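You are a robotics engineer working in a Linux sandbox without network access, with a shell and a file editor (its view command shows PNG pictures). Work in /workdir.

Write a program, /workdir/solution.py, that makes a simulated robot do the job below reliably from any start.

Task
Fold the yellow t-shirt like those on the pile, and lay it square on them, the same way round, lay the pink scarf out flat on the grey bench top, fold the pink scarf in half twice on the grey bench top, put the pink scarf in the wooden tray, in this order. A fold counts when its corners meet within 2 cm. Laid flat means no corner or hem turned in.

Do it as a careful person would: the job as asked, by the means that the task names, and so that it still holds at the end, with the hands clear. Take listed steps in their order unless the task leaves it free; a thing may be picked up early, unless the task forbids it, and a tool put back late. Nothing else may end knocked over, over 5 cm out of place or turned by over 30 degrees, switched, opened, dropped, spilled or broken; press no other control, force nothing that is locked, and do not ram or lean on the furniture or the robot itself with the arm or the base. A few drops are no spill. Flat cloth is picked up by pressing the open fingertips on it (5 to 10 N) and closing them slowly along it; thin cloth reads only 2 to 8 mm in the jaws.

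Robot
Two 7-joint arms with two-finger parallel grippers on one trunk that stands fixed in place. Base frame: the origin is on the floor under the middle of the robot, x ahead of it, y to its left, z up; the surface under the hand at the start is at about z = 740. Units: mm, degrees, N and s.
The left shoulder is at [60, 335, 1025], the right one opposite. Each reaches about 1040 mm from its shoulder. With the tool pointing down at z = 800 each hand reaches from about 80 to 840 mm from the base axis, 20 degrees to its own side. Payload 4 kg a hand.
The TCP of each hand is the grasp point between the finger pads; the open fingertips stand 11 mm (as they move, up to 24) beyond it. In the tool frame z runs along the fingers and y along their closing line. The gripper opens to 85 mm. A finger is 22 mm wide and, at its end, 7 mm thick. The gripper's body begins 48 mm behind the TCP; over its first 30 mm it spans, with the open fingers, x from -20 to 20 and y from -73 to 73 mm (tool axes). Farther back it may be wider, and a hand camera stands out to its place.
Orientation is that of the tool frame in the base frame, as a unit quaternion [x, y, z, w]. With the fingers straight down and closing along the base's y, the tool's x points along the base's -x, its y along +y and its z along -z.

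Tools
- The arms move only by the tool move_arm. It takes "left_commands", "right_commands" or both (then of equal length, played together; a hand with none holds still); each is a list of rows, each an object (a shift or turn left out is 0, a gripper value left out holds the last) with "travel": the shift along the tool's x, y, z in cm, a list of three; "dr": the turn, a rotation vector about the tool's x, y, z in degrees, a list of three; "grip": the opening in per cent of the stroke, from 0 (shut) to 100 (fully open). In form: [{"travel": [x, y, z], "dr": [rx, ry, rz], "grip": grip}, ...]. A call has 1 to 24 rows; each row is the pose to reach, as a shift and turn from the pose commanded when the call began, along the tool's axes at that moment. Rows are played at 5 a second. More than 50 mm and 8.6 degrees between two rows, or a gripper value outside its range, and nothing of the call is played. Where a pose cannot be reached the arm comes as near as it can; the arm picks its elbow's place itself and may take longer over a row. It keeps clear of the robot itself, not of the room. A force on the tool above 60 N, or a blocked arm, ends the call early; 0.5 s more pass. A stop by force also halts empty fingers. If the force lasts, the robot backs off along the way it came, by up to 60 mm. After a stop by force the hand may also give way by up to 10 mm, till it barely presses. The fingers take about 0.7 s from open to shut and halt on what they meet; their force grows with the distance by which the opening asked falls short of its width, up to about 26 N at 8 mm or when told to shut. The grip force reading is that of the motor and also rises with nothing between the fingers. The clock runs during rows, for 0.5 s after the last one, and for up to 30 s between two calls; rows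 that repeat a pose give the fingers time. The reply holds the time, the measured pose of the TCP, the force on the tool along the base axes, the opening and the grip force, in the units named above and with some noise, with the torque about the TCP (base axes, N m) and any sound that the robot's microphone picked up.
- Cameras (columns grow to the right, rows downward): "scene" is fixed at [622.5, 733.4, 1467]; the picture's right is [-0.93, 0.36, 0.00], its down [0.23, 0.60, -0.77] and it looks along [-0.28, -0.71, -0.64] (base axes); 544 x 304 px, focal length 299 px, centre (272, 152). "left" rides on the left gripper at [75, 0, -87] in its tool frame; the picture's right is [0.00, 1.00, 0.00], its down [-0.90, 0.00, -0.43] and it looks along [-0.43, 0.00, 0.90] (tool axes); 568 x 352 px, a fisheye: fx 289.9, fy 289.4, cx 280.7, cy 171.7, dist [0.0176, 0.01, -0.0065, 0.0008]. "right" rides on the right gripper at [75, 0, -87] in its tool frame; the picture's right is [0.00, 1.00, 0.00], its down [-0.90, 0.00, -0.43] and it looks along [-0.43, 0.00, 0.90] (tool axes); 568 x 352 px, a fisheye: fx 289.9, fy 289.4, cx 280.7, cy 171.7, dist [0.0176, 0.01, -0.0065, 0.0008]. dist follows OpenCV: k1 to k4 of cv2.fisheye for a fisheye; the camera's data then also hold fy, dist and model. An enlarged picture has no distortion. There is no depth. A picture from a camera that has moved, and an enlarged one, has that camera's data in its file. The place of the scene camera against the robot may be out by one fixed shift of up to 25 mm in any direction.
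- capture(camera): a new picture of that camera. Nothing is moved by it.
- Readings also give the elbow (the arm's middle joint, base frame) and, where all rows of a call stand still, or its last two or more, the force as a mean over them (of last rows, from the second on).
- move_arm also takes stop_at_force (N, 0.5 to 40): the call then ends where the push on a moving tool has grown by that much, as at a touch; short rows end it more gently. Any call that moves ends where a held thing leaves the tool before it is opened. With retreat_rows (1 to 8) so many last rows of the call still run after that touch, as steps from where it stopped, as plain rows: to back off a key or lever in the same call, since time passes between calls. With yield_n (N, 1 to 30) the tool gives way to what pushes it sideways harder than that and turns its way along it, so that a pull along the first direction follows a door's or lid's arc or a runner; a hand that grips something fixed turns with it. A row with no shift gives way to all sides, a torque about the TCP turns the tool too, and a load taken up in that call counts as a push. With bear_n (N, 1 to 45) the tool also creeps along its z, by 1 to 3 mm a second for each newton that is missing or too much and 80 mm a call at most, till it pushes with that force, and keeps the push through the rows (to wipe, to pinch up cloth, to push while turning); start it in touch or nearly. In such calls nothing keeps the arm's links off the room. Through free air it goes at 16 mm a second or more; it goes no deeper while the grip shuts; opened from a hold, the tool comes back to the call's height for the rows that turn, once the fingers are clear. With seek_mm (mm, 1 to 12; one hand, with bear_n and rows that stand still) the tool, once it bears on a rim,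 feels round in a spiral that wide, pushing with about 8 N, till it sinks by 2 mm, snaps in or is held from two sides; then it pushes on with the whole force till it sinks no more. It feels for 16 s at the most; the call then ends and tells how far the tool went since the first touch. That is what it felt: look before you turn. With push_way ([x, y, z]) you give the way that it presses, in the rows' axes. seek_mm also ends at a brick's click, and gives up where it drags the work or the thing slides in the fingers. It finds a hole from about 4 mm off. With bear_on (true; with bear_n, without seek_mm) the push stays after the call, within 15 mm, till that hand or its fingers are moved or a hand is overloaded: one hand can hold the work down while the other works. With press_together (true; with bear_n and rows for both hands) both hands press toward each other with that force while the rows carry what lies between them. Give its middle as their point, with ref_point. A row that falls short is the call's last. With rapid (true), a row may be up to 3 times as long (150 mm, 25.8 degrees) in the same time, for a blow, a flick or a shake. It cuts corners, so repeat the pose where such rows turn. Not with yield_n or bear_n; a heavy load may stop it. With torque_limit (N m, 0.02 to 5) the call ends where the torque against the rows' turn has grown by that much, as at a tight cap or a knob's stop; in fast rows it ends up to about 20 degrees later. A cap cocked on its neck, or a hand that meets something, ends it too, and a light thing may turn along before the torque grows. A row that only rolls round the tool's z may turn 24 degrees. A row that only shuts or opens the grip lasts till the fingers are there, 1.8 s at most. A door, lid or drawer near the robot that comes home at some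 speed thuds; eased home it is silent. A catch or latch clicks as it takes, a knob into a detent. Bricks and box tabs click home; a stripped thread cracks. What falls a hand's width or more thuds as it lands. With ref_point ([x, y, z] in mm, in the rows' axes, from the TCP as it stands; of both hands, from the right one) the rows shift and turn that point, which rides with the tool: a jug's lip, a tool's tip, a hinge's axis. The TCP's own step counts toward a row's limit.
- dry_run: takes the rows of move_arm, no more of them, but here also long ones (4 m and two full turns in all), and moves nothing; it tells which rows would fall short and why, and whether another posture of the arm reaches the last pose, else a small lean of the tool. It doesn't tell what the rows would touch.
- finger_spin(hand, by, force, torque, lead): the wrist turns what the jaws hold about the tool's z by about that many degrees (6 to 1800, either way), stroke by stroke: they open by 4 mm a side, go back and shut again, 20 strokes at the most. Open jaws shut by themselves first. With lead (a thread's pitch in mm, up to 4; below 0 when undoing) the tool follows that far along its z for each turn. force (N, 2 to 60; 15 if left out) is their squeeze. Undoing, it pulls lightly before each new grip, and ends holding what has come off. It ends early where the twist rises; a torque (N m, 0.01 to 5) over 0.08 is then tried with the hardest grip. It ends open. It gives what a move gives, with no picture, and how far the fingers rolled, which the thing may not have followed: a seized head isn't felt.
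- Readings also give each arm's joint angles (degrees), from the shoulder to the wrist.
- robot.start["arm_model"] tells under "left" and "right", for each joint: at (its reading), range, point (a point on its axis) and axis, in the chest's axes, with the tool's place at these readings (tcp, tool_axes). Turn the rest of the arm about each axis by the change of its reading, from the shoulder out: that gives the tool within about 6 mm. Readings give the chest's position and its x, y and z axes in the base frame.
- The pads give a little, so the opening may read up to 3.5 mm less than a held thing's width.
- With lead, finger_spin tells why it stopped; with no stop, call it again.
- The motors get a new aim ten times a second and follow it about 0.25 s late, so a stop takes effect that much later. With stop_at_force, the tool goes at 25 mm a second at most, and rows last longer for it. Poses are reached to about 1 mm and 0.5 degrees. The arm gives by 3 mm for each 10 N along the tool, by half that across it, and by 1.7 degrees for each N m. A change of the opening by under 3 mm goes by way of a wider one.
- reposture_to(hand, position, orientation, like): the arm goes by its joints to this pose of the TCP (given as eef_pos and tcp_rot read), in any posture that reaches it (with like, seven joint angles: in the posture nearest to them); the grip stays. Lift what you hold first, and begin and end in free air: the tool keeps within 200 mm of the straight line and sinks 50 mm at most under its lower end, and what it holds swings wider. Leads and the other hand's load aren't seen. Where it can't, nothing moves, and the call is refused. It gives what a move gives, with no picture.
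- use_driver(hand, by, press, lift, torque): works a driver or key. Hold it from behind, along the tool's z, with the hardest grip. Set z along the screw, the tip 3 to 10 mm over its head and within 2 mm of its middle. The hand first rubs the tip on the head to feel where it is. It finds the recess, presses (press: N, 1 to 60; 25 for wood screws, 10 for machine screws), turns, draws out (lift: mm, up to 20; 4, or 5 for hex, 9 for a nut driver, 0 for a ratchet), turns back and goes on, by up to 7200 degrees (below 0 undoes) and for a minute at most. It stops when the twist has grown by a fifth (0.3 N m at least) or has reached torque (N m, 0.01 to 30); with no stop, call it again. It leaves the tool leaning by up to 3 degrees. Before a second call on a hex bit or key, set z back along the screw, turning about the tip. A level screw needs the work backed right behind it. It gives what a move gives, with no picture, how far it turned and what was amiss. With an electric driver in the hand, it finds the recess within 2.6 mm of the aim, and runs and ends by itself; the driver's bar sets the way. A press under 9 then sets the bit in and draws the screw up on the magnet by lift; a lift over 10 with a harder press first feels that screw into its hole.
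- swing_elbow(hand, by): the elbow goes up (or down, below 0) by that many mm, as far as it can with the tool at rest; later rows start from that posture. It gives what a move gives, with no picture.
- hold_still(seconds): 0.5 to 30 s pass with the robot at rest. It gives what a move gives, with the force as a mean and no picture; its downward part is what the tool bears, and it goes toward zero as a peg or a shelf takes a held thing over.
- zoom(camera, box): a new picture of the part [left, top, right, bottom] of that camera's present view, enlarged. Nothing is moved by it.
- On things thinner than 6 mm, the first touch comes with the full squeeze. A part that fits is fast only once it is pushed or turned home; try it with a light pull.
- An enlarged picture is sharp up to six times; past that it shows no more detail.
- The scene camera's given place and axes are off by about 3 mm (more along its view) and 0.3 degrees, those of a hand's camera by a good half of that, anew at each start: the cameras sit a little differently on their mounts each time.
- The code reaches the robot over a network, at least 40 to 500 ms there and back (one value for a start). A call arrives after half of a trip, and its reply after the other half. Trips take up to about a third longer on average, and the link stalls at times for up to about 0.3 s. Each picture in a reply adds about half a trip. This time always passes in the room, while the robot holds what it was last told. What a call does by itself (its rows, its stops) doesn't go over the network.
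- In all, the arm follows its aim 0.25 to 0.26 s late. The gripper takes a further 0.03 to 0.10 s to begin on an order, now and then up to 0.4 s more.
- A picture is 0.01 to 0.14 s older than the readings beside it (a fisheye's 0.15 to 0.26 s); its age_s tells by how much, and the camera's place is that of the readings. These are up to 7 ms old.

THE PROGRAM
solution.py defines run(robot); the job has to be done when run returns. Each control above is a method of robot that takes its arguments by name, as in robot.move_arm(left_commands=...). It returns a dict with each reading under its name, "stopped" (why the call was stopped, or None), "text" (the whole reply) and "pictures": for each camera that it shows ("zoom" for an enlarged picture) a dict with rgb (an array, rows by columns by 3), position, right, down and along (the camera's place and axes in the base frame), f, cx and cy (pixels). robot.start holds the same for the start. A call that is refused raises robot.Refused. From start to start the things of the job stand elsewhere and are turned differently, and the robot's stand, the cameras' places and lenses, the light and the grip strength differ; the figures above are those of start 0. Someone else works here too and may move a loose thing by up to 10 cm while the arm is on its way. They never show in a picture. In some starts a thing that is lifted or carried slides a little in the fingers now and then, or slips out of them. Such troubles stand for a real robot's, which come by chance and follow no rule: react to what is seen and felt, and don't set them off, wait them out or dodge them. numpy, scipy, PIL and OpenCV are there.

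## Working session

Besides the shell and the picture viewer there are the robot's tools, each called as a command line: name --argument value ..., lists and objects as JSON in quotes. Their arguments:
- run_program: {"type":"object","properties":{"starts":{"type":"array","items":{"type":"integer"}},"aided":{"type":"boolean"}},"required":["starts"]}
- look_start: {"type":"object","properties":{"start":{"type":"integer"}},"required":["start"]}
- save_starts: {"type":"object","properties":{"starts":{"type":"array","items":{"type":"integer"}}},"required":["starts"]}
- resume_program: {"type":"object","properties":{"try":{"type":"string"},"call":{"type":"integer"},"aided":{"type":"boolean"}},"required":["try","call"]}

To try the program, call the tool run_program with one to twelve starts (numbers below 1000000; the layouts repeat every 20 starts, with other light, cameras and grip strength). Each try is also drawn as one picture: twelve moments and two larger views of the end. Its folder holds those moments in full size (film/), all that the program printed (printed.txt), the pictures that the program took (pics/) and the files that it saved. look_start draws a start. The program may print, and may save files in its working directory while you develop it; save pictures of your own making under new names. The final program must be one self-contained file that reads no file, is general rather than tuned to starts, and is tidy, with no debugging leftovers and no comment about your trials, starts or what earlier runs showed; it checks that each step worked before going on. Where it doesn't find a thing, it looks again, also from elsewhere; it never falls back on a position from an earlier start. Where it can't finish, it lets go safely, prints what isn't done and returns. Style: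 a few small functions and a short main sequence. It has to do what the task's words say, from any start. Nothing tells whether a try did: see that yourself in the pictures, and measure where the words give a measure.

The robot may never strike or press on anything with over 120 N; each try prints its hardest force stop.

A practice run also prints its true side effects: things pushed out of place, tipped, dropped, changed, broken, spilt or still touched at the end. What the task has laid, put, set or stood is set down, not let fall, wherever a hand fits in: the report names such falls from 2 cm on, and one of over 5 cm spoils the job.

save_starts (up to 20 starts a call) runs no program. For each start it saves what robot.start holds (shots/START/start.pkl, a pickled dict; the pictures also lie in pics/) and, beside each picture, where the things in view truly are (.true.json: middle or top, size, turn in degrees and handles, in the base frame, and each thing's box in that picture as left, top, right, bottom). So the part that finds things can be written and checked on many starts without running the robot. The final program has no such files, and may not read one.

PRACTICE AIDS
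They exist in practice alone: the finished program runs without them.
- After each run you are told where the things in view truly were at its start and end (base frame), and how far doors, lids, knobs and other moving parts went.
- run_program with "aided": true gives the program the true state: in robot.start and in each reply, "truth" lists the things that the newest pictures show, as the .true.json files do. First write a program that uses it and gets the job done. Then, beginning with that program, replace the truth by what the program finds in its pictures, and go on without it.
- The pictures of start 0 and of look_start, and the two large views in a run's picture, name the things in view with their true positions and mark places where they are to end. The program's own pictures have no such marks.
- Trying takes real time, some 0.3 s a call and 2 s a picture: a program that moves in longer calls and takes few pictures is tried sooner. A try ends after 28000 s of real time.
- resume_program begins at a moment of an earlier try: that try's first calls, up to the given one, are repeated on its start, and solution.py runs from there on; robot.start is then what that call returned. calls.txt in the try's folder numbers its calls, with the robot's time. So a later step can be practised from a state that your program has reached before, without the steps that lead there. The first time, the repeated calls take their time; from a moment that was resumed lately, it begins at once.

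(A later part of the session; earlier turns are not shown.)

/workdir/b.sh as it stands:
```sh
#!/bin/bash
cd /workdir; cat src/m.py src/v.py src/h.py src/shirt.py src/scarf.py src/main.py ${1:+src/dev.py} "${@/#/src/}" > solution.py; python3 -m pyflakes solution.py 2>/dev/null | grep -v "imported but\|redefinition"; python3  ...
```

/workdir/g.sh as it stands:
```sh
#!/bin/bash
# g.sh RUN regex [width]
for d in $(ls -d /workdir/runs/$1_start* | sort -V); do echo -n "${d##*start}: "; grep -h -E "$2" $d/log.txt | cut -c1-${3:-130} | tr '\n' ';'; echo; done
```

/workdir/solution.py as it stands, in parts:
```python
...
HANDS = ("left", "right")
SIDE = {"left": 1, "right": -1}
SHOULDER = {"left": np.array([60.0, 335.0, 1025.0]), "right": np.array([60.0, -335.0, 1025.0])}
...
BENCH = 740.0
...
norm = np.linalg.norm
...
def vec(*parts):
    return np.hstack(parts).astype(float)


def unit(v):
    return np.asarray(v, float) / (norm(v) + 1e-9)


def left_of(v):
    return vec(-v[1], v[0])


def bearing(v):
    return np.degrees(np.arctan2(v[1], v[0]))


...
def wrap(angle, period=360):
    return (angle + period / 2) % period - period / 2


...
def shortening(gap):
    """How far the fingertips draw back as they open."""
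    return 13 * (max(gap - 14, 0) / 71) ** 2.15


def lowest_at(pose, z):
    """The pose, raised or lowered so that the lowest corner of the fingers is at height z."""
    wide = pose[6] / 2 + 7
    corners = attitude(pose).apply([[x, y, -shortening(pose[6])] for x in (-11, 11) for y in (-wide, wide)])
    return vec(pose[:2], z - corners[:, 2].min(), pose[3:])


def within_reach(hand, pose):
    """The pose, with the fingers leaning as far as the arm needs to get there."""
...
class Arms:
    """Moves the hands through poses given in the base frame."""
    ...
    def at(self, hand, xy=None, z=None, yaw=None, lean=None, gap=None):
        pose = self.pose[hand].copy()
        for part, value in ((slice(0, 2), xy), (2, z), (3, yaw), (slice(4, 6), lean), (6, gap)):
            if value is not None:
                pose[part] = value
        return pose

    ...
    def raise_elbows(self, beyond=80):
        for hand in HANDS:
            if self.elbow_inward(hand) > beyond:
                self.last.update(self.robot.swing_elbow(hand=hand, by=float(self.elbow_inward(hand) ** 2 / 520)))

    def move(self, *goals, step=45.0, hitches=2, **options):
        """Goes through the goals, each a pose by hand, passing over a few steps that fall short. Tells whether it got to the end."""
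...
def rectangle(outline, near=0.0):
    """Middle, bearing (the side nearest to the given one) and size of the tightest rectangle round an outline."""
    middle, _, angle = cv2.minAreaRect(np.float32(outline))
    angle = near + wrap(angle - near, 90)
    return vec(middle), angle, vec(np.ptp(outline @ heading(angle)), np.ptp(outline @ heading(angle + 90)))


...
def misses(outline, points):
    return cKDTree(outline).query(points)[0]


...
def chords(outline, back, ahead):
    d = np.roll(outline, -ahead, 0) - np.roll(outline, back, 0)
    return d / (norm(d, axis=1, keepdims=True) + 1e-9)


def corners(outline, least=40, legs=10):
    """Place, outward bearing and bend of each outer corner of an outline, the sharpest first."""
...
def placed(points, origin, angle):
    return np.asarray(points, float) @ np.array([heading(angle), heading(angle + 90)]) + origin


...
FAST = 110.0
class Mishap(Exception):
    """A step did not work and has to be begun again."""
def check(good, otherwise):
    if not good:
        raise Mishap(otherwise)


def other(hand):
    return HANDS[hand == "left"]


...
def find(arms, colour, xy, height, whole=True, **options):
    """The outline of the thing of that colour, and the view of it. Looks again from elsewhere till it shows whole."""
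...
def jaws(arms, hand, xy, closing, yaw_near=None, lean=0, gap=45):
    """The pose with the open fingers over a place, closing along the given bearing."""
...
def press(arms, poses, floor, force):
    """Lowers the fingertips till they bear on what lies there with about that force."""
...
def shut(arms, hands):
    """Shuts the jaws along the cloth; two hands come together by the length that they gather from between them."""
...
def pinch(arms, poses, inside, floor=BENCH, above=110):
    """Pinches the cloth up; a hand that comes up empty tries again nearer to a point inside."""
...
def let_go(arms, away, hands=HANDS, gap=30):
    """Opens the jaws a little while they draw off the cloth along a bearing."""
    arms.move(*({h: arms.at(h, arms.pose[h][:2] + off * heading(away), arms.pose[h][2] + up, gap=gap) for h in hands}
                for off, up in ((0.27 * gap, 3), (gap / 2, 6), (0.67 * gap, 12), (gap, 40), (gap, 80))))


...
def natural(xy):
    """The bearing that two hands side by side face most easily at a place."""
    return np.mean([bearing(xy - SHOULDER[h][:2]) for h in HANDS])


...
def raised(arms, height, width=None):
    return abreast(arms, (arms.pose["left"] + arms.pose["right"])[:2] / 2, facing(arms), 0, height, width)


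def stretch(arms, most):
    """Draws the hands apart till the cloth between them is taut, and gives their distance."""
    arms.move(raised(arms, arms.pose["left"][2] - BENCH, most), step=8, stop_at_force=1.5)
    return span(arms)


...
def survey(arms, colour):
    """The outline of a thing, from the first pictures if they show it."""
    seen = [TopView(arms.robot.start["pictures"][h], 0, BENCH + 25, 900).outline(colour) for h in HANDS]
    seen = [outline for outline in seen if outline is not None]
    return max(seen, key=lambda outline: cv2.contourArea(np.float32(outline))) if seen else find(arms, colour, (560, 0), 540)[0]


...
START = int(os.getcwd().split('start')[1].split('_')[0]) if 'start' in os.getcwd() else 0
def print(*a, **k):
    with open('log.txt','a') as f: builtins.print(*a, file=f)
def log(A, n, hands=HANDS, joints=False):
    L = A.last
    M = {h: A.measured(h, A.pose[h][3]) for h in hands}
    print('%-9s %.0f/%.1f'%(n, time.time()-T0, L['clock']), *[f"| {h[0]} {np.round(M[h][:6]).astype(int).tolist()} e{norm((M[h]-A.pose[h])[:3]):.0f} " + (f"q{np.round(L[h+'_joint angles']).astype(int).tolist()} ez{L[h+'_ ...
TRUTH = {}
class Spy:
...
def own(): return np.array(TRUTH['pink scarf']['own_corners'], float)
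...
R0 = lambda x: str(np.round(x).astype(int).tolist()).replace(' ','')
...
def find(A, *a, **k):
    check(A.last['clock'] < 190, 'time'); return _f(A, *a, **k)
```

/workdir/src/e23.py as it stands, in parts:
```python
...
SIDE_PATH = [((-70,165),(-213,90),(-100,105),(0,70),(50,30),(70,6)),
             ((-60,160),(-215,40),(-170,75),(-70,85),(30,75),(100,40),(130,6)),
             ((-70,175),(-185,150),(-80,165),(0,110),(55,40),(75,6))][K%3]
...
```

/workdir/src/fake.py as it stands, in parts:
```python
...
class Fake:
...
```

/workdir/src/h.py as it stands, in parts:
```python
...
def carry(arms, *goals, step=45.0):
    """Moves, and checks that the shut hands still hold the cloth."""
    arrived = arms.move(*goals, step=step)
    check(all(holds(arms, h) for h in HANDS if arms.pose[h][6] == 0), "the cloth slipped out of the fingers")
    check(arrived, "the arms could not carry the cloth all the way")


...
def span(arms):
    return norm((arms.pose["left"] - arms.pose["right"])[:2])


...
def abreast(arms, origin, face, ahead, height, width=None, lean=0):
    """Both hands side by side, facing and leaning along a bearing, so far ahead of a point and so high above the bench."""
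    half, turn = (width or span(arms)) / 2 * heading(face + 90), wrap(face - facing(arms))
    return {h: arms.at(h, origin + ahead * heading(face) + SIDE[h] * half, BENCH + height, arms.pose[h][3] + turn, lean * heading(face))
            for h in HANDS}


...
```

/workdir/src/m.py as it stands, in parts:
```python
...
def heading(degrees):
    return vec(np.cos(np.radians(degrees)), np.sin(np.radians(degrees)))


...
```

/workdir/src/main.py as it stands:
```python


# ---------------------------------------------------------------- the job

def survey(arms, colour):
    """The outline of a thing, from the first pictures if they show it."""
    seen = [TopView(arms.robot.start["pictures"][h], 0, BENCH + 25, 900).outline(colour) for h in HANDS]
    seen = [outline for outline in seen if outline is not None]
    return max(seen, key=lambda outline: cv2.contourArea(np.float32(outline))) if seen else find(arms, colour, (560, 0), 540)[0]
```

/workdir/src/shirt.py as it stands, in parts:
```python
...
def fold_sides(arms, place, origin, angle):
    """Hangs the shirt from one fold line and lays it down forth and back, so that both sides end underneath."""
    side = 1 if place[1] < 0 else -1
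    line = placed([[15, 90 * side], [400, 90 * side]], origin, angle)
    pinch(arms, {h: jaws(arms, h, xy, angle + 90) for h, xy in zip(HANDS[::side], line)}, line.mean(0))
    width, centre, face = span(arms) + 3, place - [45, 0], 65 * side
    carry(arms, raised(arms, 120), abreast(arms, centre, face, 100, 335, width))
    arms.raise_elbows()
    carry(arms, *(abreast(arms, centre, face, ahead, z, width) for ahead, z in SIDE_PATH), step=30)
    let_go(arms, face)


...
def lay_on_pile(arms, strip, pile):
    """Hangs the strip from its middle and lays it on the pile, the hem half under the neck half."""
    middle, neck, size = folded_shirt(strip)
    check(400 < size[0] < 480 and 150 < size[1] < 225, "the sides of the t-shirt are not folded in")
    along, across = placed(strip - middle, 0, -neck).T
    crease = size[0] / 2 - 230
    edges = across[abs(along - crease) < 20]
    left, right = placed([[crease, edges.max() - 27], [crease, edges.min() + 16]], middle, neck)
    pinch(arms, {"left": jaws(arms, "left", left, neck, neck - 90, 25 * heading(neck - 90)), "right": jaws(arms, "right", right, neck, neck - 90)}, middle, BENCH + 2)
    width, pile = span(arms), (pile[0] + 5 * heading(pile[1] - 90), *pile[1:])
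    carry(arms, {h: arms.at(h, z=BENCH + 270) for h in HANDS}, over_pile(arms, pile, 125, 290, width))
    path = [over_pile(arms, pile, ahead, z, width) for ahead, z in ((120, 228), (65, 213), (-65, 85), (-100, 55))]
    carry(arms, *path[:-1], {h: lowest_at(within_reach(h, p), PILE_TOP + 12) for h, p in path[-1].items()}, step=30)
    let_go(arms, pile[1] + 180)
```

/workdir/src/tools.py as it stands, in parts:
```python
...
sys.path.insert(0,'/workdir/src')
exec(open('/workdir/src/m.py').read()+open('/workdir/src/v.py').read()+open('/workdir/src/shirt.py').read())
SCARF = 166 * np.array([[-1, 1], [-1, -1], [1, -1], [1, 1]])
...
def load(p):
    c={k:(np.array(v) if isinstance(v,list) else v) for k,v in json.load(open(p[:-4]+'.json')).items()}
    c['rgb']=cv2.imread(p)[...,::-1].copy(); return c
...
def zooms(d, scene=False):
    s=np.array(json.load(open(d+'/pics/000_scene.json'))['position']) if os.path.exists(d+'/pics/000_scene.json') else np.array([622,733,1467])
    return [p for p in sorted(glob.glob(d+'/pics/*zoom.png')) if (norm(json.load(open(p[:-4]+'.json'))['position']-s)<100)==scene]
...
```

View /workdir/v/a.png

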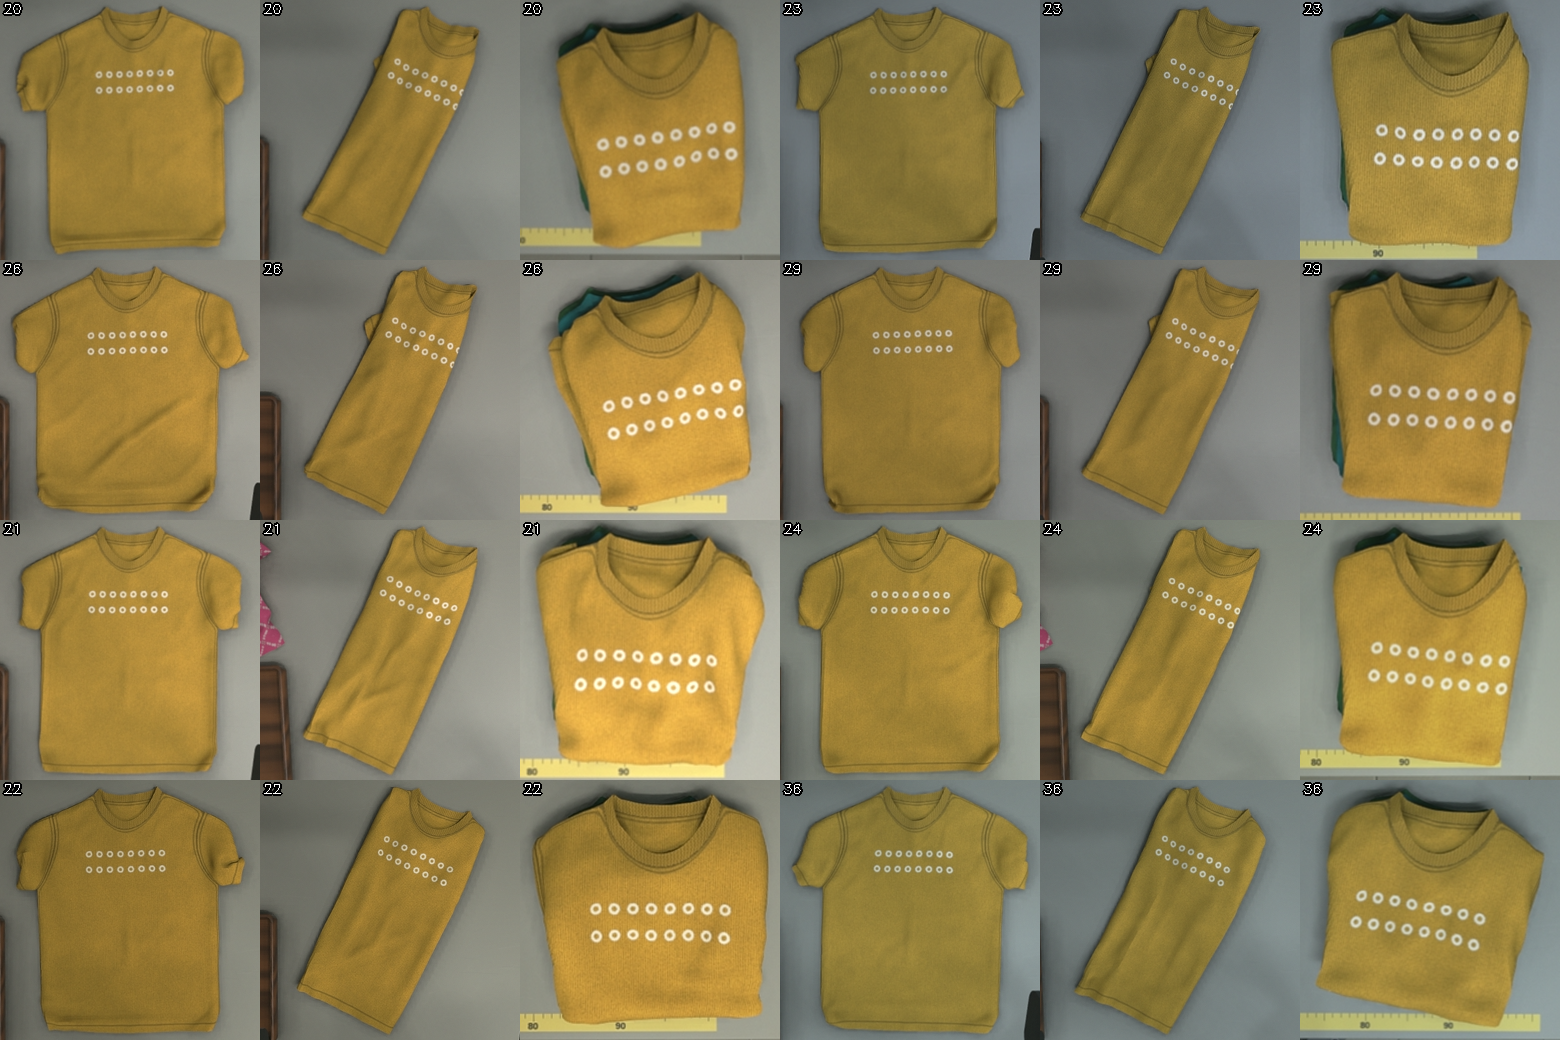

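```bash
cd /workdir; python3 - <<'E'
s=open('src/shirt.py').read()
s=s.replace("[[15, 90 * side], [400, 90 * side]]","[[15, 80 * side], [404, 80 * side]]")
s=s.replace("    carry(arms, *(abreast(arms, centre, face, ahead, z, width) for ahead, z in SIDE_PATH), step=30)","    path = ((-70, 158), (-208, 88), (-100, 107), (0, 72), (50, 30), (70, 6))\n    carry(arms, *(abreast(arms, centre, face, ahead, z, width) for ahead, z in path), step=30)")
s=s.replace("    width, pile = span(arms), (pile[0] + 5 * heading(pile[1] - 90), *pile[1:])\n","    width = span(arms)\n").replace("pile, 125, 290","pile, 132, 290").replace("((120, 228), (65, 213), (-65, 85), (-100, 55))","((127, 228), (72, 213), (-58, 85), (-93, 55))")
open('src/shirt.py','w').write(s)
E
for d in $(ls -d runs/026_start* | sort -V); do echo ${d##*start} $(grep variant $d/log.txt); grep -E "^>> (fold|sq|slid|intray)" $d/log.txt | cut -c4-120; done; ./g.sh 026 "^fit" 80;  ./g.sh 023 "^fit" 80
```

```text
0 variant 0 0
fold [170. 342.] [[-1,162],[-6,171],[6,-164],[2,-169]] z [1 1 1 5] max 340
fold [173. 171.] [[-18,4],[8,-6],[6,1],[4,0]] z [1 3 4 7] max 28
squeezed  [[-7,0],[6,-3],[6,4],[-4,-1]] z [ 0  5  5 20] max 13
squared [177. 170.] [[-12,3],[6,-5],[4,2],[2,0]] z [ 1  2  2 13] max 19
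slid [175. 174.] [[-13,3],[6,-5],[4,2],[3,0]] z [ 1  2  3 11] max 20
intray [183. 183.] [[-2,-1],[10,-10],[8,-3],[-16,14]] z [ 7  8  8 16] max 35
1 variant 1 1
2 variant 2 0
fold [169. 339.] [[3,166],[-3,168],[0,-167],[0,-167]] z [2 1 1 6] max 334
fold [183. 181.] [[-9,1],[9,-11],[10,-5],[-11,14]] z [1 2 6 6] max 32
squeezed  [[-6,2],[4,-3],[4,1],[-3,0]] z [ 1  1  6 10] max 11
squared [180. 174.] [[-7,2],[7,-5],[8,0],[-8,4]] z [ 1  3  6 13] max 17
slid [181. 176.] [[-8,1],[7,-7],[8,-2],[-8,8]] z [1 3 6 9] max 21
intray [176. 186.] [[6,-3],[5,-6],[5,-4],[-17,14]] z [ 7  9 12 16] max 29
3 variant 0 1
fold [172. 340.] [[2,167],[-1,169],[-1,-166],[0,-169]] z [1 1 1 3] max 337
fold [198. 173.] [[-17,6],[9,-6],[12,-7],[-5,6]] z [1 3 4 5] max 31
squeezed  [[-8,1],[4,4],[5,3],[-1,-8]] z [ 0  8 10 17] max 13
squared [175. 171.] [[-10,1],[6,-2],[6,0],[-3,1]] z [1 2 3 7] max 16
slid [178. 172.] [[-10,0],[7,-2],[7,0],[-3,3]] z [1 1 3 6] max 17
intray [177. 172.] [[-4,0],[3,-1],[4,-1],[-2,2]] z [ 7  9 10 13] max 8
5 variant 2 1
fold [171. 337.] [[1,166],[-4,167],[2,-165],[1,-167]] z [1 1 1 9] max 334
fold [172. 174.] [[-6,-25],[18,-4],[-5,15],[-6,15]] z [0 2 1 8] max 40
squeezed  [[-13,-16],[5,6],[5,6],[2,4]] z [ 0  1  3 16] max 28
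squared [171. 170.] [[-12,-21],[11,-2],[1,12],[0,12]] z [ 0  1  1 10] max 35
slid [171. 173.] [[-11,-22],[12,-3],[0,13],[-1,13]] z [ 0  1  1 10] max 36
intray [175. 174.] [[11,-6],[8,-4],[-8,6],[-11,3]] z [ 7 10 10 19] max 23
6 variant 0 0
fold [172. 340.] [[4,164],[0,168],[1,-167],[-5,-165]] z [2 1 1 5] max 334
fold [173. 172.] [[-10,2],[4,0],[4,2],[2,-4]] z [1 2 4 8] max 15
squeezed  [[-10,2],[3,0],[4,2],[3,-3]] z [0 2 4 7] max 14
squared [174. 170.] [[-11,3],[3,-1],[5,2],[2,-4]] z [1 2 4 7] max 16
slid [175. 169.] [[-10,2],[3,-1],[5,2],[2,-4]] z [1 2 4 7] max 15
intray [180. 183.] [[2,-3],[10,-5],[9,-2],[-20,10]] z [ 7  9 11 13] max 33
8 variant 2 0
fold [171. 344.] [[2,-165],[-5,-167],[0,166],[3,167]] z [2 1 1 2] max 334
fold [175. 172.] [[-10,-2],[4,5],[8,2],[-1,-4]] z [1 1 3 4] max 18
squeezed  [[-5,1],[2,3],[3,0],[1,-4]] z [ 0  1  2 14] max 8
squared [175. 172.] [[-8,-1],[3,3],[5,2],[0,-3]] z [1 2 3 7] max 13
slid [174. 174.] [[-8,-1],[3,3],[5,2],[0,-3]] z [1 2 3 7] max 12
intray [180. 181.] [[0,0],[9,6],[10,7],[-18,-12]] z [ 7  8  9 12] max 33
9 variant 0 1
fold [171. 338.] [[6,165],[2,169],[-2,-168],[-7,-166]] z [1 1 1 2] max 337
fold [176. 171.] [[-40,-10],[16,2],[12,7],[10,0]] z [1 4 3 4] max 57
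squeezed  [[-37,-7],[14,2],[13,6],[11,-1]] z [1 5 5 6] max 52
squared [175. 170.] [[-40,-6],[16,1],[13,6],[10,-1]] z [0 4 4 5] max 55
slid [177. 170.] [[-43,-7],[19,2],[15,6],[10,0]] z [0 3 3 4] max 62
intray [175. 170.] [[-5,0],[5,0],[2,3],[-2,-3]] z [ 7 10 11 11] max 9
10 variant 1 0
11 variant 2 1
fold [170. 350.] [[3,161],[3,174],[8,-161],[-14,-174]] z [2 1 1 4] max 348
fold [189. 179.] [[-33,3],[16,0],[22,-8],[-5,6]] z [1 6 4 4] max 56
squeezed  [[-18,1],[9,1],[9,-4],[-1,3]] z [ 0 10  7 15] max 28
squared [185. 174.] [[-26,3],[12,-3],[18,-8],[-4,7]] z [ 1 10  9  6] max 45
slid [186. 175.] [[-26,4],[12,-3],[18,-8],[-3,8]] z [1 8 7 6] max 45
intray [198. 176.] [[-18,11],[16,-7],[16,-15],[-14,12]] z [ 7 15 12 12] max 42
16 variant 1 0
fold [173. 343.] [[3,165],[-2,168],[1,-165],[-3,-167]] z [ 1  1  5 14] max 335
fold [185. 171.] [[-16,7],[12,-6],[12,-6],[-8,4]] z [ 1  2  8 16] max 30
squeezed  [[-6,1],[4,3],[7,0],[-5,-4]] z [ 0  1 14 23] max 13
squared [181. 170.] [[-11,4],[9,-3],[9,-3],[-8,3]] z [ 1  2  9 17] max 20
slid [183. 172.] [[-11,5],[9,-4],[10,-4],[-8,3]] z [ 1  2  8 15] max 23
intray [182. 181.] [[-3,1],[11,-7],[11,-7],[-19,12]] z [ 7  7 14 16] max 34
19 variant 1 1
fold [172. 346.] [[4,164],[-1,168],[-3,-166],[1,-167]] z [6 1 1 3] max 335
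fold [173. 178.] [[-22,11],[8,-5],[7,-4],[7,-1]] z [1 4 5 6] max 34
squeezed  [[-12,2],[5,-2],[6,0],[2,0]] z [ 0  5  6 15] max 18
squared [175. 172.] [[-16,5],[6,-3],[5,-2],[5,0]] z [1 5 6 7] max 23
slid [172. 176.] [[-17,6],[6,-3],[5,-2],[5,0]] z [1 5 6 7] max 25
intray [182. 176.] [[-6,10],[7,-5],[6,-5],[-7,1]] z [ 7 13 14 14] max 19
0: fit 0 0.82 seen [9, 5, 53, 5] true [8, 6, 92, 2] 766 0.94 edge 3;fit 1 0.95 seen [12, 2, 4, 1] true [11, 3, 3, 2] 750 0.98 edge 2;fit 2 0.95 seen [10, 2, 3, 5] true [11, 4, 1, 5] 748 0.99 edge 1;
1: fit 0 0.8 seen [9, 6, 54, 4] true [12, 8, 90, 4] 766 0.93 edge 3;fit 1 0.88 seen [48, 1, 1, 5] true [96, 4, 3, 4] 746 0.98 edge 1;fit 2 0.86 seen [19, 6, 7, 17] true [17, 4, 5, 28] 756 0.96 edge 1;fit 3 0.94 seen [3, 3, 17, 5] true [3, 1, 25, 6] 750 0.99 edge 0;
2: fit 0 0.78 seen [10, 6, 53, 7] true [2, 1, 84, 6] 769 0.94 edge 3;fit 1 0.95 seen [7, 3, 5, 5] true [3, 3, 4, 5] 750 0.99 edge 1;
3: fit 0 0.82 seen [9, 3, 54, 5] true [9, 6, 90, 4] 767 0.94 edge 3;fit 1 0.97 seen [3, 3, 3, 2] true [4, 2, 3, 5] 751 1.0 edge 0;
5: fit 0 0.74 seen [9, 6, 55, 11] true [8, 2, 91, 10] 766 0.93 edge 0;fit 1 0.77 seen [8, 5, 50, 8] true [4, 2, 89, 6] 761 0.93 edge 3;fit 2 0.94 seen [5, 5, 3, 5] true [3, 3, 1, 6] 752 0.99 edge 1;
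6: fit 0 0.77 seen [7, 6, 49, 6] true [8, 5, 92, 4] 762 0.91 edge 3;fit 1 0.94 seen [8, 2, 1, 8] true [9, 6, 2, 12] 753 0.98 edge 1;
8: fit 0 0.95 seen [7, 7, 5, 3] true [8, 8, 5, 1] 752 0.98 edge 2;
9: fit 0 0.66 seen [7, 7, 53, 15] true [9, 8, 89, 13] 760 0.88 edge 3;fit 1 0.94 seen [7, 2, 2, 8] true [10, 2, 6, 11] 748 0.98 edge 1;
10: fit 0 0.3 seen [258, 30, 8, 168] true [258, 31, 67, 181] 774 0.36 edge 1;
11: fit 0 0.7 seen [7, 11, 50, 6] true [8, 12, 85, 5] 764 0.89 edge 3;fit 1 0.96 seen [6, 1, 2, 1] true [7, 5, 5, 5] 749 0.99 edge 1;
16: fit 0 0.85 seen [3, 1, 51, 3] true [3, 2, 96, 4] 768 0.94 edge 3;fit 1 0.9 seen [6, 1, 18, 3] true [8, 7, 24, 4] 754 0.97 edge 0;fit 2 0.96 seen [2, 1, 8, 4] true [3, 3, 12, 7] 749 0.98 edge 0;
19: fit 0 0.82 seen [6, 5, 50, 5] true [4, 4, 91, 4] 764 0.93 edge 3;fit 1 0.96 seen [8, 2, 3, 1] true [7, 4, 3, 1] 750 0.98 edge 2;
2: fit 0 0.81 seen [8, 5, 47, 6] true [4, 2, 79, 6] 769 0.94 edge 3;fit 1 0.95 seen [5, 3, 3, 3] true [3, 2, 2, 3] 748 0.99 edge 1;
6: fit 0 0.82 seen [5, 2, 54, 5] true [7, 1, 92, 5] 767 0.93 edge 3;fit 1 0.91 seen [14, 4, 4, 14] true [23, 5, 3, 12] 755 0.98 edge 1;fit 2 0.84 seen [32, 3, 6, 14] true [23, 4, 6, 27] 763 0.95 edge 1;fit 3 0.94 seen [3, 1, 15, 5] true [5, 2, 25, 8] 751 0.99 edge 0;
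8: fit 0 0.95 seen [7, 6, 4, 5] true [7, 4, 4, 3] 748 0.98 edge 1;
9: fit 0 0.67 seen [7, 10, 54, 7] true [8, 9, 95, 5] 761 0.88 edge 3;fit 1 0.97 seen [5, 3, 1, 2] true [7, 3, 6, 6] 751 1.0 edge 2;
10: fit 0 0.68 seen [9, 8, 52, 6] true [7, 8, 93, 4] 759 0.89 edge 3;fit 1 0.94 seen [7, 5, 4, 6] true [7, 5, 4, 1] 751 0.98 edge 1;
11: fit 0 0.82 seen [8, 4, 48, 7] true [8, 4, 77, 7] 769 0.94 edge 3;fit 1 0.96 seen [7, 1, 5, 1] true [9, 5, 2, 4] 749 0.99 edge 1;
12: fit 0 0.68 seen [10, 10, 57, 6] true [8, 7, 102, 4] 768 0.88 edge 3;fit 1 0.94 seen [12, 1, 7, 3] true [10, 3, 6, 2] 750 0.98 edge 1;fit 2 0.95 seen [5, 5, 7, 6] true [2, 4, 9, 6] 752 0.98 edge 2;
13: fit 0 0.93 seen [10, 8, 3, 7] true [6, 5, 6, 6] 750 0.98 edge 1;
15: fit 0 0.84 seen [5, 3, 53, 3] true [7, 3, 90, 1] 766 0.93 edge 3;fit 1 0.76 seen [44, 3, 3, 2] true [91, 5, 4, 3] 758 0.91 edge 1;fit 2 0.86 seen [26, 4, 3, 20] true [61, 2, 5, 31] 767 0.95 edge 1;fit 3 0.88 seen [2, 7, 18, 19] true [3, 6, 29, 31] 758 0.96 edge 0;
16: fit 0 0.72 seen [8, 6, 48, 4] true [4, 3, 93, 6] 759 0.89 edge 3;fit 1 0.96 seen [4, 1, 3, 1] true [4, 7, 6, 1] 752 0.98 edge 0;
17: fit 0 0.83 seen [8, 4, 52, 5] true [6, 4, 91, 3] 766 0.94 edge 3;fit 1 0.97 seen [5, 2, 1, 1] true [5, 4, 1, 1] 752 0.99 edge 1;
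19: fit 0 0.96 seen [4, 4, 4, 4] true [2, 2, 4, 4] 749 0.98 edge 3;
```

```bash
cd /workdir; cat > src/scarf.py <<'E'


# ---------------------------------------------------------------- the scarf

SCARF = 166 * np.array([[-1, 1], [-1, -1], [1, -1], [1, 1]])
TRAY_FLOOR, TRAY_RIM, TRAY_WALL = 746.0, 768.0, 8.0
OFF, SQUEEZE = 25, 24


def slide(arms, hand, pose, to, turn):
    """Presses the fingertips on the cloth and draws it along the bench."""
    arms.move({hand: lowest_at(pose, BENCH + 110)}, step=FAST)
    press(arms, {hand: pose}, BENCH, 5)
    arms.move({hand: lowest_at(within_reach(hand, arms.at(hand, to, yaw=pose[3] + turn, lean=0)), BENCH - 1)}, step=25)


def work_jaws(arms, hands, gaps, shift=None):
    """Takes the jaws through these openings with the fingertips at one height; a shift by hand keeps one finger still."""
    arms.move(*({h: arms.at(h, arms.pose[h][:2] + (shift[h] * gap / 2 if shift else 0),
                            arms.pose[h][2] + shortening(arms.pose[h][6]) - shortening(gap), gap=gap) for h in hands} for gap in gaps))


def jaws_at_hem(arms, hand, outline, corner, way, face):
    """The pose for pinching the hem a little way from a corner, anticlockwise (way 1) or clockwise (-1)."""
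    i = (np.argmin(norm(outline - corner.xy, axis=1)) + 11 * way) % len(outline)
    hem = chords(outline, 8, 8)[i]
    return jaws(arms, hand, outline[i] + 18 * left_of(hem), bearing(hem), face)


def near_corner(outline, hand):
    return max(corners(outline), key=lambda corner: SIDE[hand] * corner.xy[1] - 0.5 * corner.xy[0])


def pinch_heap(arms, heap):
    """Slides the heap's near right corner off, which draws the near hem out, and pinches that hem."""
    corner = near_corner(heap, "right")
    hand, xy = HANDS[int(norm(corner.xy - SHOULDER["right"][:2]) < 720)], corner.xy - 46 * heading(corner.out)
    to = vec(610, np.clip(xy[1] - 230, -380, 110))
    arms.move({other(hand): arms.at(other(hand), (520, xy[1] + 250 if hand == "right" else to[1] - 300), 1000, lean=0)}, step=FAST)
    slide(arms, hand, jaws(arms, hand, xy, corner.out + 90, -SIDE[hand] * 70), to, -15)
    heap, _ = find(arms, "pink", to + [10, 130], 400)
    pinch(arms, {h: jaws_at_hem(arms, h, heap, near_corner(heap, h), SIDE[h], 0) for h in HANDS}, heap.mean(0))
    return 1


def pinch_best_hem(arms, outline, square):
    """Pinches a straight hem opposite a turned-in one; tells whether the scarf lies beyond it (1) or before it (-1)."""
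    faults = np.array([misses(outline, np.linspace(square[i - 1], square[i], 5)).mean() for i in range(4)])
    i = np.argmin(faults - 0.5 * np.roll(faults, 2))
    inward = bearing(square[i] - square[i - 1]) + 90
    way = 1 if abs(wrap(inward - natural(square.mean(0)))) < 90 else -1
    ends = [min(corners(outline), key=lambda corner: norm(corner.xy - square[j])) for j in (i - 1, i)][::way]
    poses = {h: jaws_at_hem(arms, h, outline, end, way * SIDE[h], wrap(inward + 90 - 90 * way)) for h, end in zip(HANDS, ends)}
    pinch(arms, poses, outline.mean(0))
    return way


def lay_flat(arms, place, face, way):
    """Draws the hanging scarf out over the bench and lets go by spreading the fingertips on it, which smooths the pinches."""
    carry(arms, abreast(arms, place, face, 80 * way, 350))
    arms.raise_elbows()
    width = stretch(arms, 300) - 3
    path = ((245, 335), (240, 312), (100, 280), (0, 195), (-105, 95), (-150, 35), (-150, 20))
    carry(arms, *(abreast(arms, place, face, ahead * way, z, width) for ahead, z in path))
    press(arms, dict(arms.pose), BENCH, 4)
    closing = {h: heading(arms.pose[h][3] + 90) for h in HANDS}
    work_jaws(arms, HANDS, range(8, 49, 8), {h: closing[h] * np.sign(closing[h] @ (arms.pose[h][:2] - place)) for h in HANDS})
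    arms.move({h: arms.at(h, z=BENCH + 60) for h in HANDS})


def spread_scarf(arms, place, side, xy):
    """Lays the scarf out till no corner or hem is turned in, and gives its outline."""
    for _ in range(10):
        outline, _ = find(arms, "pink", xy, 460)
        share, middle, angle = fit(SCARF, outline)
        square = placed(SCARF, middle, angle)
        if share > 0.88 and misses(outline, square).max() < 12.5:
            return outline
        way = pinch_best_hem(arms, outline, square) if share > 0.45 else pinch_heap(arms, outline)
        lay_flat(arms, place, natural(place) + 45 * side, way)
        xy = place
    raise Mishap("the scarf does not lie flat")


def midline(outline, near, insets):
    """For each hand the point on the line that halves the cloth, so far inside its edge, and the bearing across that line."""
    middle, angle, _ = rectangle(outline, near)
    along, across = placed(outline - middle, 0, -angle).T
    points = {}
    for hand, inset in zip(HANDS, insets):
        out = (SIDE[hand] * across[abs(along) < 20]).max() - inset
        ends = along[abs(SIDE[hand] * across - out + 15) < 15]
        check(len(ends) and ends.min() < 0 < ends.max(), "the scarf lies askew")
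        points[hand] = placed([(np.median(ends[ends > 0]) + np.median(ends[ends < 0])) / 2, SIDE[hand] * out], middle, angle)
    return points, angle


def fold_under(arms, place, face, width, run_up):
    """Lifts the scarf by the line between the hands till both halves hang, and lays them down together."""
    carry(arms, raised(arms, 40, width), raised(arms, 170, width), abreast(arms, place, face, run_up + 5, 170, width), step=30)
    arms.raise_elbows()
    path = ((run_up, 148, 0), (20, 116, 6), (-35, 76, 18), (-70, 35, 30), (-90, 12, 30))
    carry(arms, *(abreast(arms, place, face, ahead, z, width, lean) for ahead, z, lean in path), step=30)
    let_go(arms, face + 180)


def fold_once(arms, place, side, flat):
    points, angle = midline(flat, natural(place) + 45 * side, (18, 18))
    pinch(arms, {h: jaws(arms, h, points[h], angle, angle - 90 * side) for h in HANDS}, flat.mean(0))
    fold_under(arms, place, natural(place) + 70 * side, stretch(arms, span(arms) + 20), 140)
    return find(arms, "pink", place, 400)[0]


def fold_again(arms, place, side, half):
    """One hand pinches the crease and draws it in to raise an arch of both layers, on which the other hand shuts."""
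    points, angle = midline(half, natural(half.mean(0)) - 20 * side, (18, 27)[::side])
    at_hems, at_crease = HANDS[::side]
    draw = -22 * side * heading(angle + 90)
    crease = jaws(arms, at_crease, points[at_crease], angle, angle + 90 * SIDE[at_crease], gap=85)
    hems = jaws(arms, at_hems, points[at_hems] + draw, angle, angle + 90 * SIDE[at_hems], gap=70)
    arms.move({at_crease: lowest_at(crease, BENCH + 110), at_hems: lowest_at(hems, BENCH + 110)}, step=FAST)
    arms.raise_elbows()
    check(arms.move({at_crease: lowest_at(crease, BENCH + 55), at_hems: lowest_at(hems, BENCH + 65)}), "the scarf is out of reach")
    press(arms, {at_crease: crease}, BENCH, 7)
    shut(arms, [at_crease])
    carry(arms, *({at_crease: arms.at(at_crease, crease[:2] + part * draw, BENCH + z)} for part, z in ((0, 24), (1, 25), (1, 5))),
          {at_hems: lowest_at(hems, BENCH + 3)}, step=15)
    arms.move(*({at_hems: arms.at(at_hems, z=arms.pose[at_hems][2] + min(part, 1) * shortening(70), gap=0)} for part in np.linspace(0.3, 2.1, 7)))
    fold_under(arms, place, 0, span(arms) - 2, 190)
    return find(arms, "pink", place, 300, hand="left")[0]


def drag_packet(arms, packet, face, side, to, end_face, floor, run_up):
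    """Pinches the folded scarf at its last crease, lifts that and draws it to a place with the loose corners trailing."""
    middle, face, size = rectangle(packet, face)
    grip = placed([15 - size[0] / 2, -OFF * side], middle, face)
    pinch(arms, {"left": jaws(arms, "left", grip, face, face / 2 - 20, 2 * heading(face))}, middle, above=70)
    yaw = arms.pose["left"][3] + end_face - face
    path = ((run_up, 79), (60, 74), (0, 49), (-50, 26), (-70, 11))
    carry(arms, *({"left": arms.at("left", placed([ahead, -OFF * side], to, end_face), floor + z, yaw, 0)} for ahead, z in path), step=25)
    let_go(arms, end_face + 180, ["left"], 20)
    return find(arms, "pink", to, 300, hand="left", z=floor + 4)[0]


def loose_corner(packet, face, side):
    """Where the four corners of the folded scarf lie, and the diagonal that points there."""
    middle, face, _ = rectangle(packet, face)
    shut_corner = packet[np.argmin(packet @ heading(face + 45 * side))]
    diagonal = unit(middle - shut_corner)
    return shut_corner + norm(packet - shut_corner, axis=1).max() * diagonal, diagonal


def square_corners(arms, packet, face, side, floor, gap):
    """Brings the four corners together by closing the jaws round them."""
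    tip, diagonal = loose_corner(packet, face, side)
    pose = jaws(arms, "left", tip - 4 * diagonal, bearing(diagonal) + 90, -20, gap=gap)
    arms.move({"left": lowest_at(pose, floor + 70)}, step=FAST)
    arms.raise_elbows()
    press(arms, {"left": pose}, floor, 4)
    work_jaws(arms, ["left"], [*np.linspace(gap, SQUEEZE, 9)[1:], *[SQUEEZE] * 5, 32, 40])
    arms.move({"left": arms.at("left", z=floor + 40)})
    return find(arms, "pink", packet.mean(0), 300, hand="left", z=floor + 4)[0]
E
cat > src/devs.py <<'E'
ORDER = []
def rep(n, f, o=None):
    q = own(); d = placed(q[:,:2]-q[:,:2].mean(0), 0, -f); i = ORDER or [0,1,2,3]
    print('>>', n, '' if o is None else R0(rectangle(o,f)[2]), R0(d[i]), 'z', R0(q[i,2]-740), 'max %d'%max(norm(a-b) for a in d for b in d))
_fit = fit
def fit(shape, o):
    sc, org, ang = _fit(shape, o)
    if shape is SCARF and 'pink scarf' in TRUTH:
        F = natural(org)+45*(1 if org[1]<30 else -1); Q = placed(SCARF, org, F+wrap(ang-F,90))
        print('flat %.2f'%sc, R0(misses(o,Q)), R0([norm(own()[:,:2]-p,axis=1).min() for p in Q]))
    return sc, org, ang
_fo = fold_once
def fold_once(A, place, s, o):
    m, a, _ = rectangle(o, natural(place)+45*s); Q = placed(SCARF, m, a)
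    if 'pink scarf' in TRUTH: ORDER[:] = [np.argmin(norm(own()[:,:2]-p,axis=1)) for p in Q[[3,0,1,2]]][::s]
    return _fo(A, place, s, o)
E
cat > src/e24.py <<'E'
K = [0,1,2,3,4,5,6,7,8,9,10,16].index(START%20)
OFF = (25,38)[K%2]; SQUEEZE = (26,18)[K//2%2]
def run(robot):
    robot = Spy(robot); A = Arms(robot); print(time.ctime(), 'variant', OFF, SQUEEZE)
    pile, scarf = (survey(A, c) for c in ('teal','pink'))
    try:
        tray = find(A, 'brown', (450, scarf.mean(0)[1]), 480, z=TRAY_RIM)[0]; T, f, size = rectangle(tray); print('tray', T, f, size)
        place = vec(565, np.clip(0, pile[:,1].max()+290, tray[:,1].min()-230)); s = 1 if place[1] < 0 else -1
        o = spread_scarf(A, place, s, scarf.mean(0))
        o = fold_once(A, place+[-10,30*s], s, o); rep('fold1', natural(place+[-10,30*s])+70*s, o)
        P = vec(575, T[1]-360)
        o = fold_again(A, P, s, o); rep('fold2', 0, o)
        o = drag_packet(A, o, 0, s, P-[140,0], 0, BENCH, 110); rep('settle', 0, o)
        o = square_corners(A, o, 0, s, BENCH, 85); rep('square', 0, o)
        m, a, _ = rectangle(o); S = placed([-12*s,-250], T, f)
        slide(A, 'left', jaws(A,'left',m,a+45,a-45,gap=85), S, f-90-a)
        o = find(A, 'pink', S, 300, hand='left')[0]; rep('slid', f-90, o)
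        o = drag_packet(A, o, f-90, s, placed([-12*s,6],T,f), f-90, TRAY_FLOOR, 140); rep('tray', f-90, o); print('off', R0(placed(rectangle(o)[0]-T,0,-f)), round(rectangle(o)[1]-f))
        room = 112-abs(placed(loose_corner(o,f-90,s)[0]-T,0,-f)).max(); gap = min(2.83*room-42, 85); print('gap', gap)
        if gap > 40: o = square_corners(A, o, f-90, s, TRAY_FLOOR, gap); rep('square', f-90, o)
    except Mishap as e: print('MISHAP', e)
    print(time.ctime())
_l = lay_flat
def lay_flat(A, *a, **k):
    check(A.last['clock'] < 150, 'time'); return _l(A, *a, **k)
E
./b.sh devs.py e24.py
cat > /tmp/t3.py <<'E'
exec(open('/workdir/src/tools.py').read())
from fake import Fake
os.chdir('/tmp/start2'); os.system('rm -f log.txt')
R='/workdir/runs/'; a=zooms(R+'026_start3'); 
pics=[load(a[i]) for i in (0,1,2,3,4,5,8,8,10,11,12,12)]
exec(open("/workdir/solution.py").read())
TRUTH['pink scarf']=dict(own_corners=[[676.0, 250.0, 741.0], [706.0, 364.0, 741.0], [545.0, 371.0, 741.0], [535.0, 169.0, 741.0]],top_z=0,lies_open=1)
run(Fake(0,pics))
E
python3 /tmp/t3.py; sed 's/e0 F.0, 0, 7.//g; s/el-\?[0-9]* q[0-9]*//g' /tmp/start2/log.txt | grep -v "^pinch\|pic"| cut -c1-130
```

```text
Tue Dec 22 22:01:12 2026 variant 25 18
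tray [366.67358398 243.12309265] -0.34246826171875 [242.64238656 237.53861062]
fit 0.23 [624,193] -26
flat 0.23 [17,139,223,96] [45,143,258,172]
shut      2/20.3 | l [502, 221, 741, -1, 0, 0]  w3.0  | r [541, -3, 741, 18, 0, 0]  w3.0 
carry     2/24.1 | l [561, 33, 1090, 26, 0, 0]  w3.0  | r [697, -150, 1090, 44, 11, 3]  w3.0 
stretch   2/25.8 | l [540, 62, 1090, 26, 0, 0]  w3.0  | r [719, -179, 1090, 44, 14, 3]  w3.0 
carry     2/30.3 | l [356, -76, 760, 26, 0, 0]  w3.0  | r [533, -315, 760, 44, 0, 0]  w3.0 
fit 0.82 [540,-169] 55
flat 0.82 [3,54,5,9] [443,571,378,114]
shut      2/46.9 | l [537, 12, 741, 57, 0, 0]  w3.0  | r [715, -111, 741, 56, 0, 0]  w3.0 
carry     2/50.5 | l [436, -67, 1090, 38, 0, 0]  w3.0  | r [565, -241, 1090, 37, 0, 0]  w3.0 
stretch   2/52.4 | l [411, -33, 1090, 38, 0, 0]  w3.0  | r [590, -274, 1090, 37, 0, 0]  w3.0 
carry     2/56.9 | l [597, 103, 760, 38, 0, 0]  w3.0  | r [774, -136, 760, 37, 5, 1]  w3.0 
fit 0.97 [547,-166] 147
flat 0.97 [3,3,2,3] [444,567,371,114]
shut      2/73.7 | l [420, -87, 741, -32, 0, 0]  w3.0  | r [673, -243, 741, -32, 0, 0]  w3.0 
stretch   2/76.1 | l [412, -81, 800, -32, 0, 0]  w3.0  | r [681, -248, 800, -32, 0, 0]  w3.0 
carry     2/79.8 | l [476, 124, 910, -26, 0, 0]  w3.0  | r [761, -15, 910, -26, 14, 6]  w3.0 
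carry     2/83.1 | l [373, -87, 752, -26, 13, 27]  w3.0  | r [658, -226, 752, -26, 13, 27]  w3.0 
let_go    2/84.8 | l [360, -114, 832, -26, 13, 27]  w30.0  | r [645, -253, 832, -26, 13, 27]  w30.0 
>> fold1 [172,340] [[-143,20],[-143,20],[-143,20],[-143,20]] z [1,1,1,1] max 259
shut      3/93.7 | r [513, -194, 741, -125, 0, 0]  w3.0 
carry     3/96.6 | r [500, -212, 745, -125, 0, 0]  w3.0 
carry     3/102.8 | l [770, -56, 910, 90, 19, -11]  w3.0  | r [770, -178, 910, -90, 8, 2]  w3.0 
carry     3/106.3 | l [485, -56, 752, 90, 30, 0]  w3.0  | r [485, -178, 752, -90, 30, 0]  w3.0 
let_go    3/108.0 | l [455, -56, 832, 90, 30, 0]  w30.0  | r [455, -178, 832, -90, 30, 0]  w30.0 
>> fold2 [198,173] [[-81,-120],[-81,-120],[-81,-120],[-81,-120]] z [1,1,1,1] max 259
shut      3/116.1 | l [417, -92, 742, -83, 2, 0]  w3.0 
carry     3/121.5 | l [365, -142, 751, -90, 0, 0]  w3.0 
let_go    3/123.2 | l [345, -142, 831, -90, 0, 0]  w20.0  | r [450, -480, 1040, 0, 0, 0]  w85.0 
>> settle [197,172] [[-81,-120],[-81,-120],[-81,-120],[-81,-120]] z [1,1,1,1] max 259
>> square [176,171] [[-81,-120],[-81,-120],[-81,-120],[-81,-120]] z [1,1,1,1] max 259
>> slid [178,172] [[120,-80],[120,-80],[120,-80],[120,-80]] z [1,1,1,1] max 259
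shut      3/152.8 | l [335, 67, 742, 0, 0, -2]  w3.0 
carry     3/157.4 | l [330, 319, 757, 0, 0, 0]  w3.0 
let_go    3/159.1 | l [330, 339, 837, 0, 0, 0]  w20.0  | r [450, -427, 1040, 0, 0, 0]  w85.0 
>> tray [177,172] [[120,-80],[120,-80],[120,-80],[120,-80]] z [1,1,1,1] max 259
off [-7,10] -5
gap 52.63398962190131
>> square [177,172] [[120,-80],[120,-80],[120,-80],[120,-80]] z [1,1,1,1] max 259
Tue Dec 22 22:01:16 2026
```

```bash
cd /workdir; sed -i 's|face / 2 - 20|-40|' src/scarf.py; sed -i 's/place+\[-10,30\*s\]/place/g' src/e24.py; ./b.sh devs.py e24.py; python3 /tmp/t3.py; tail -2 /tmp/start2/log.txt
```

```text
>> square [177,172] [[120,-80],[120,-80],[120,-80],[120,-80]] z [1,1,1,1] max 259
Tue Dec 22 22:01:56 2026
```

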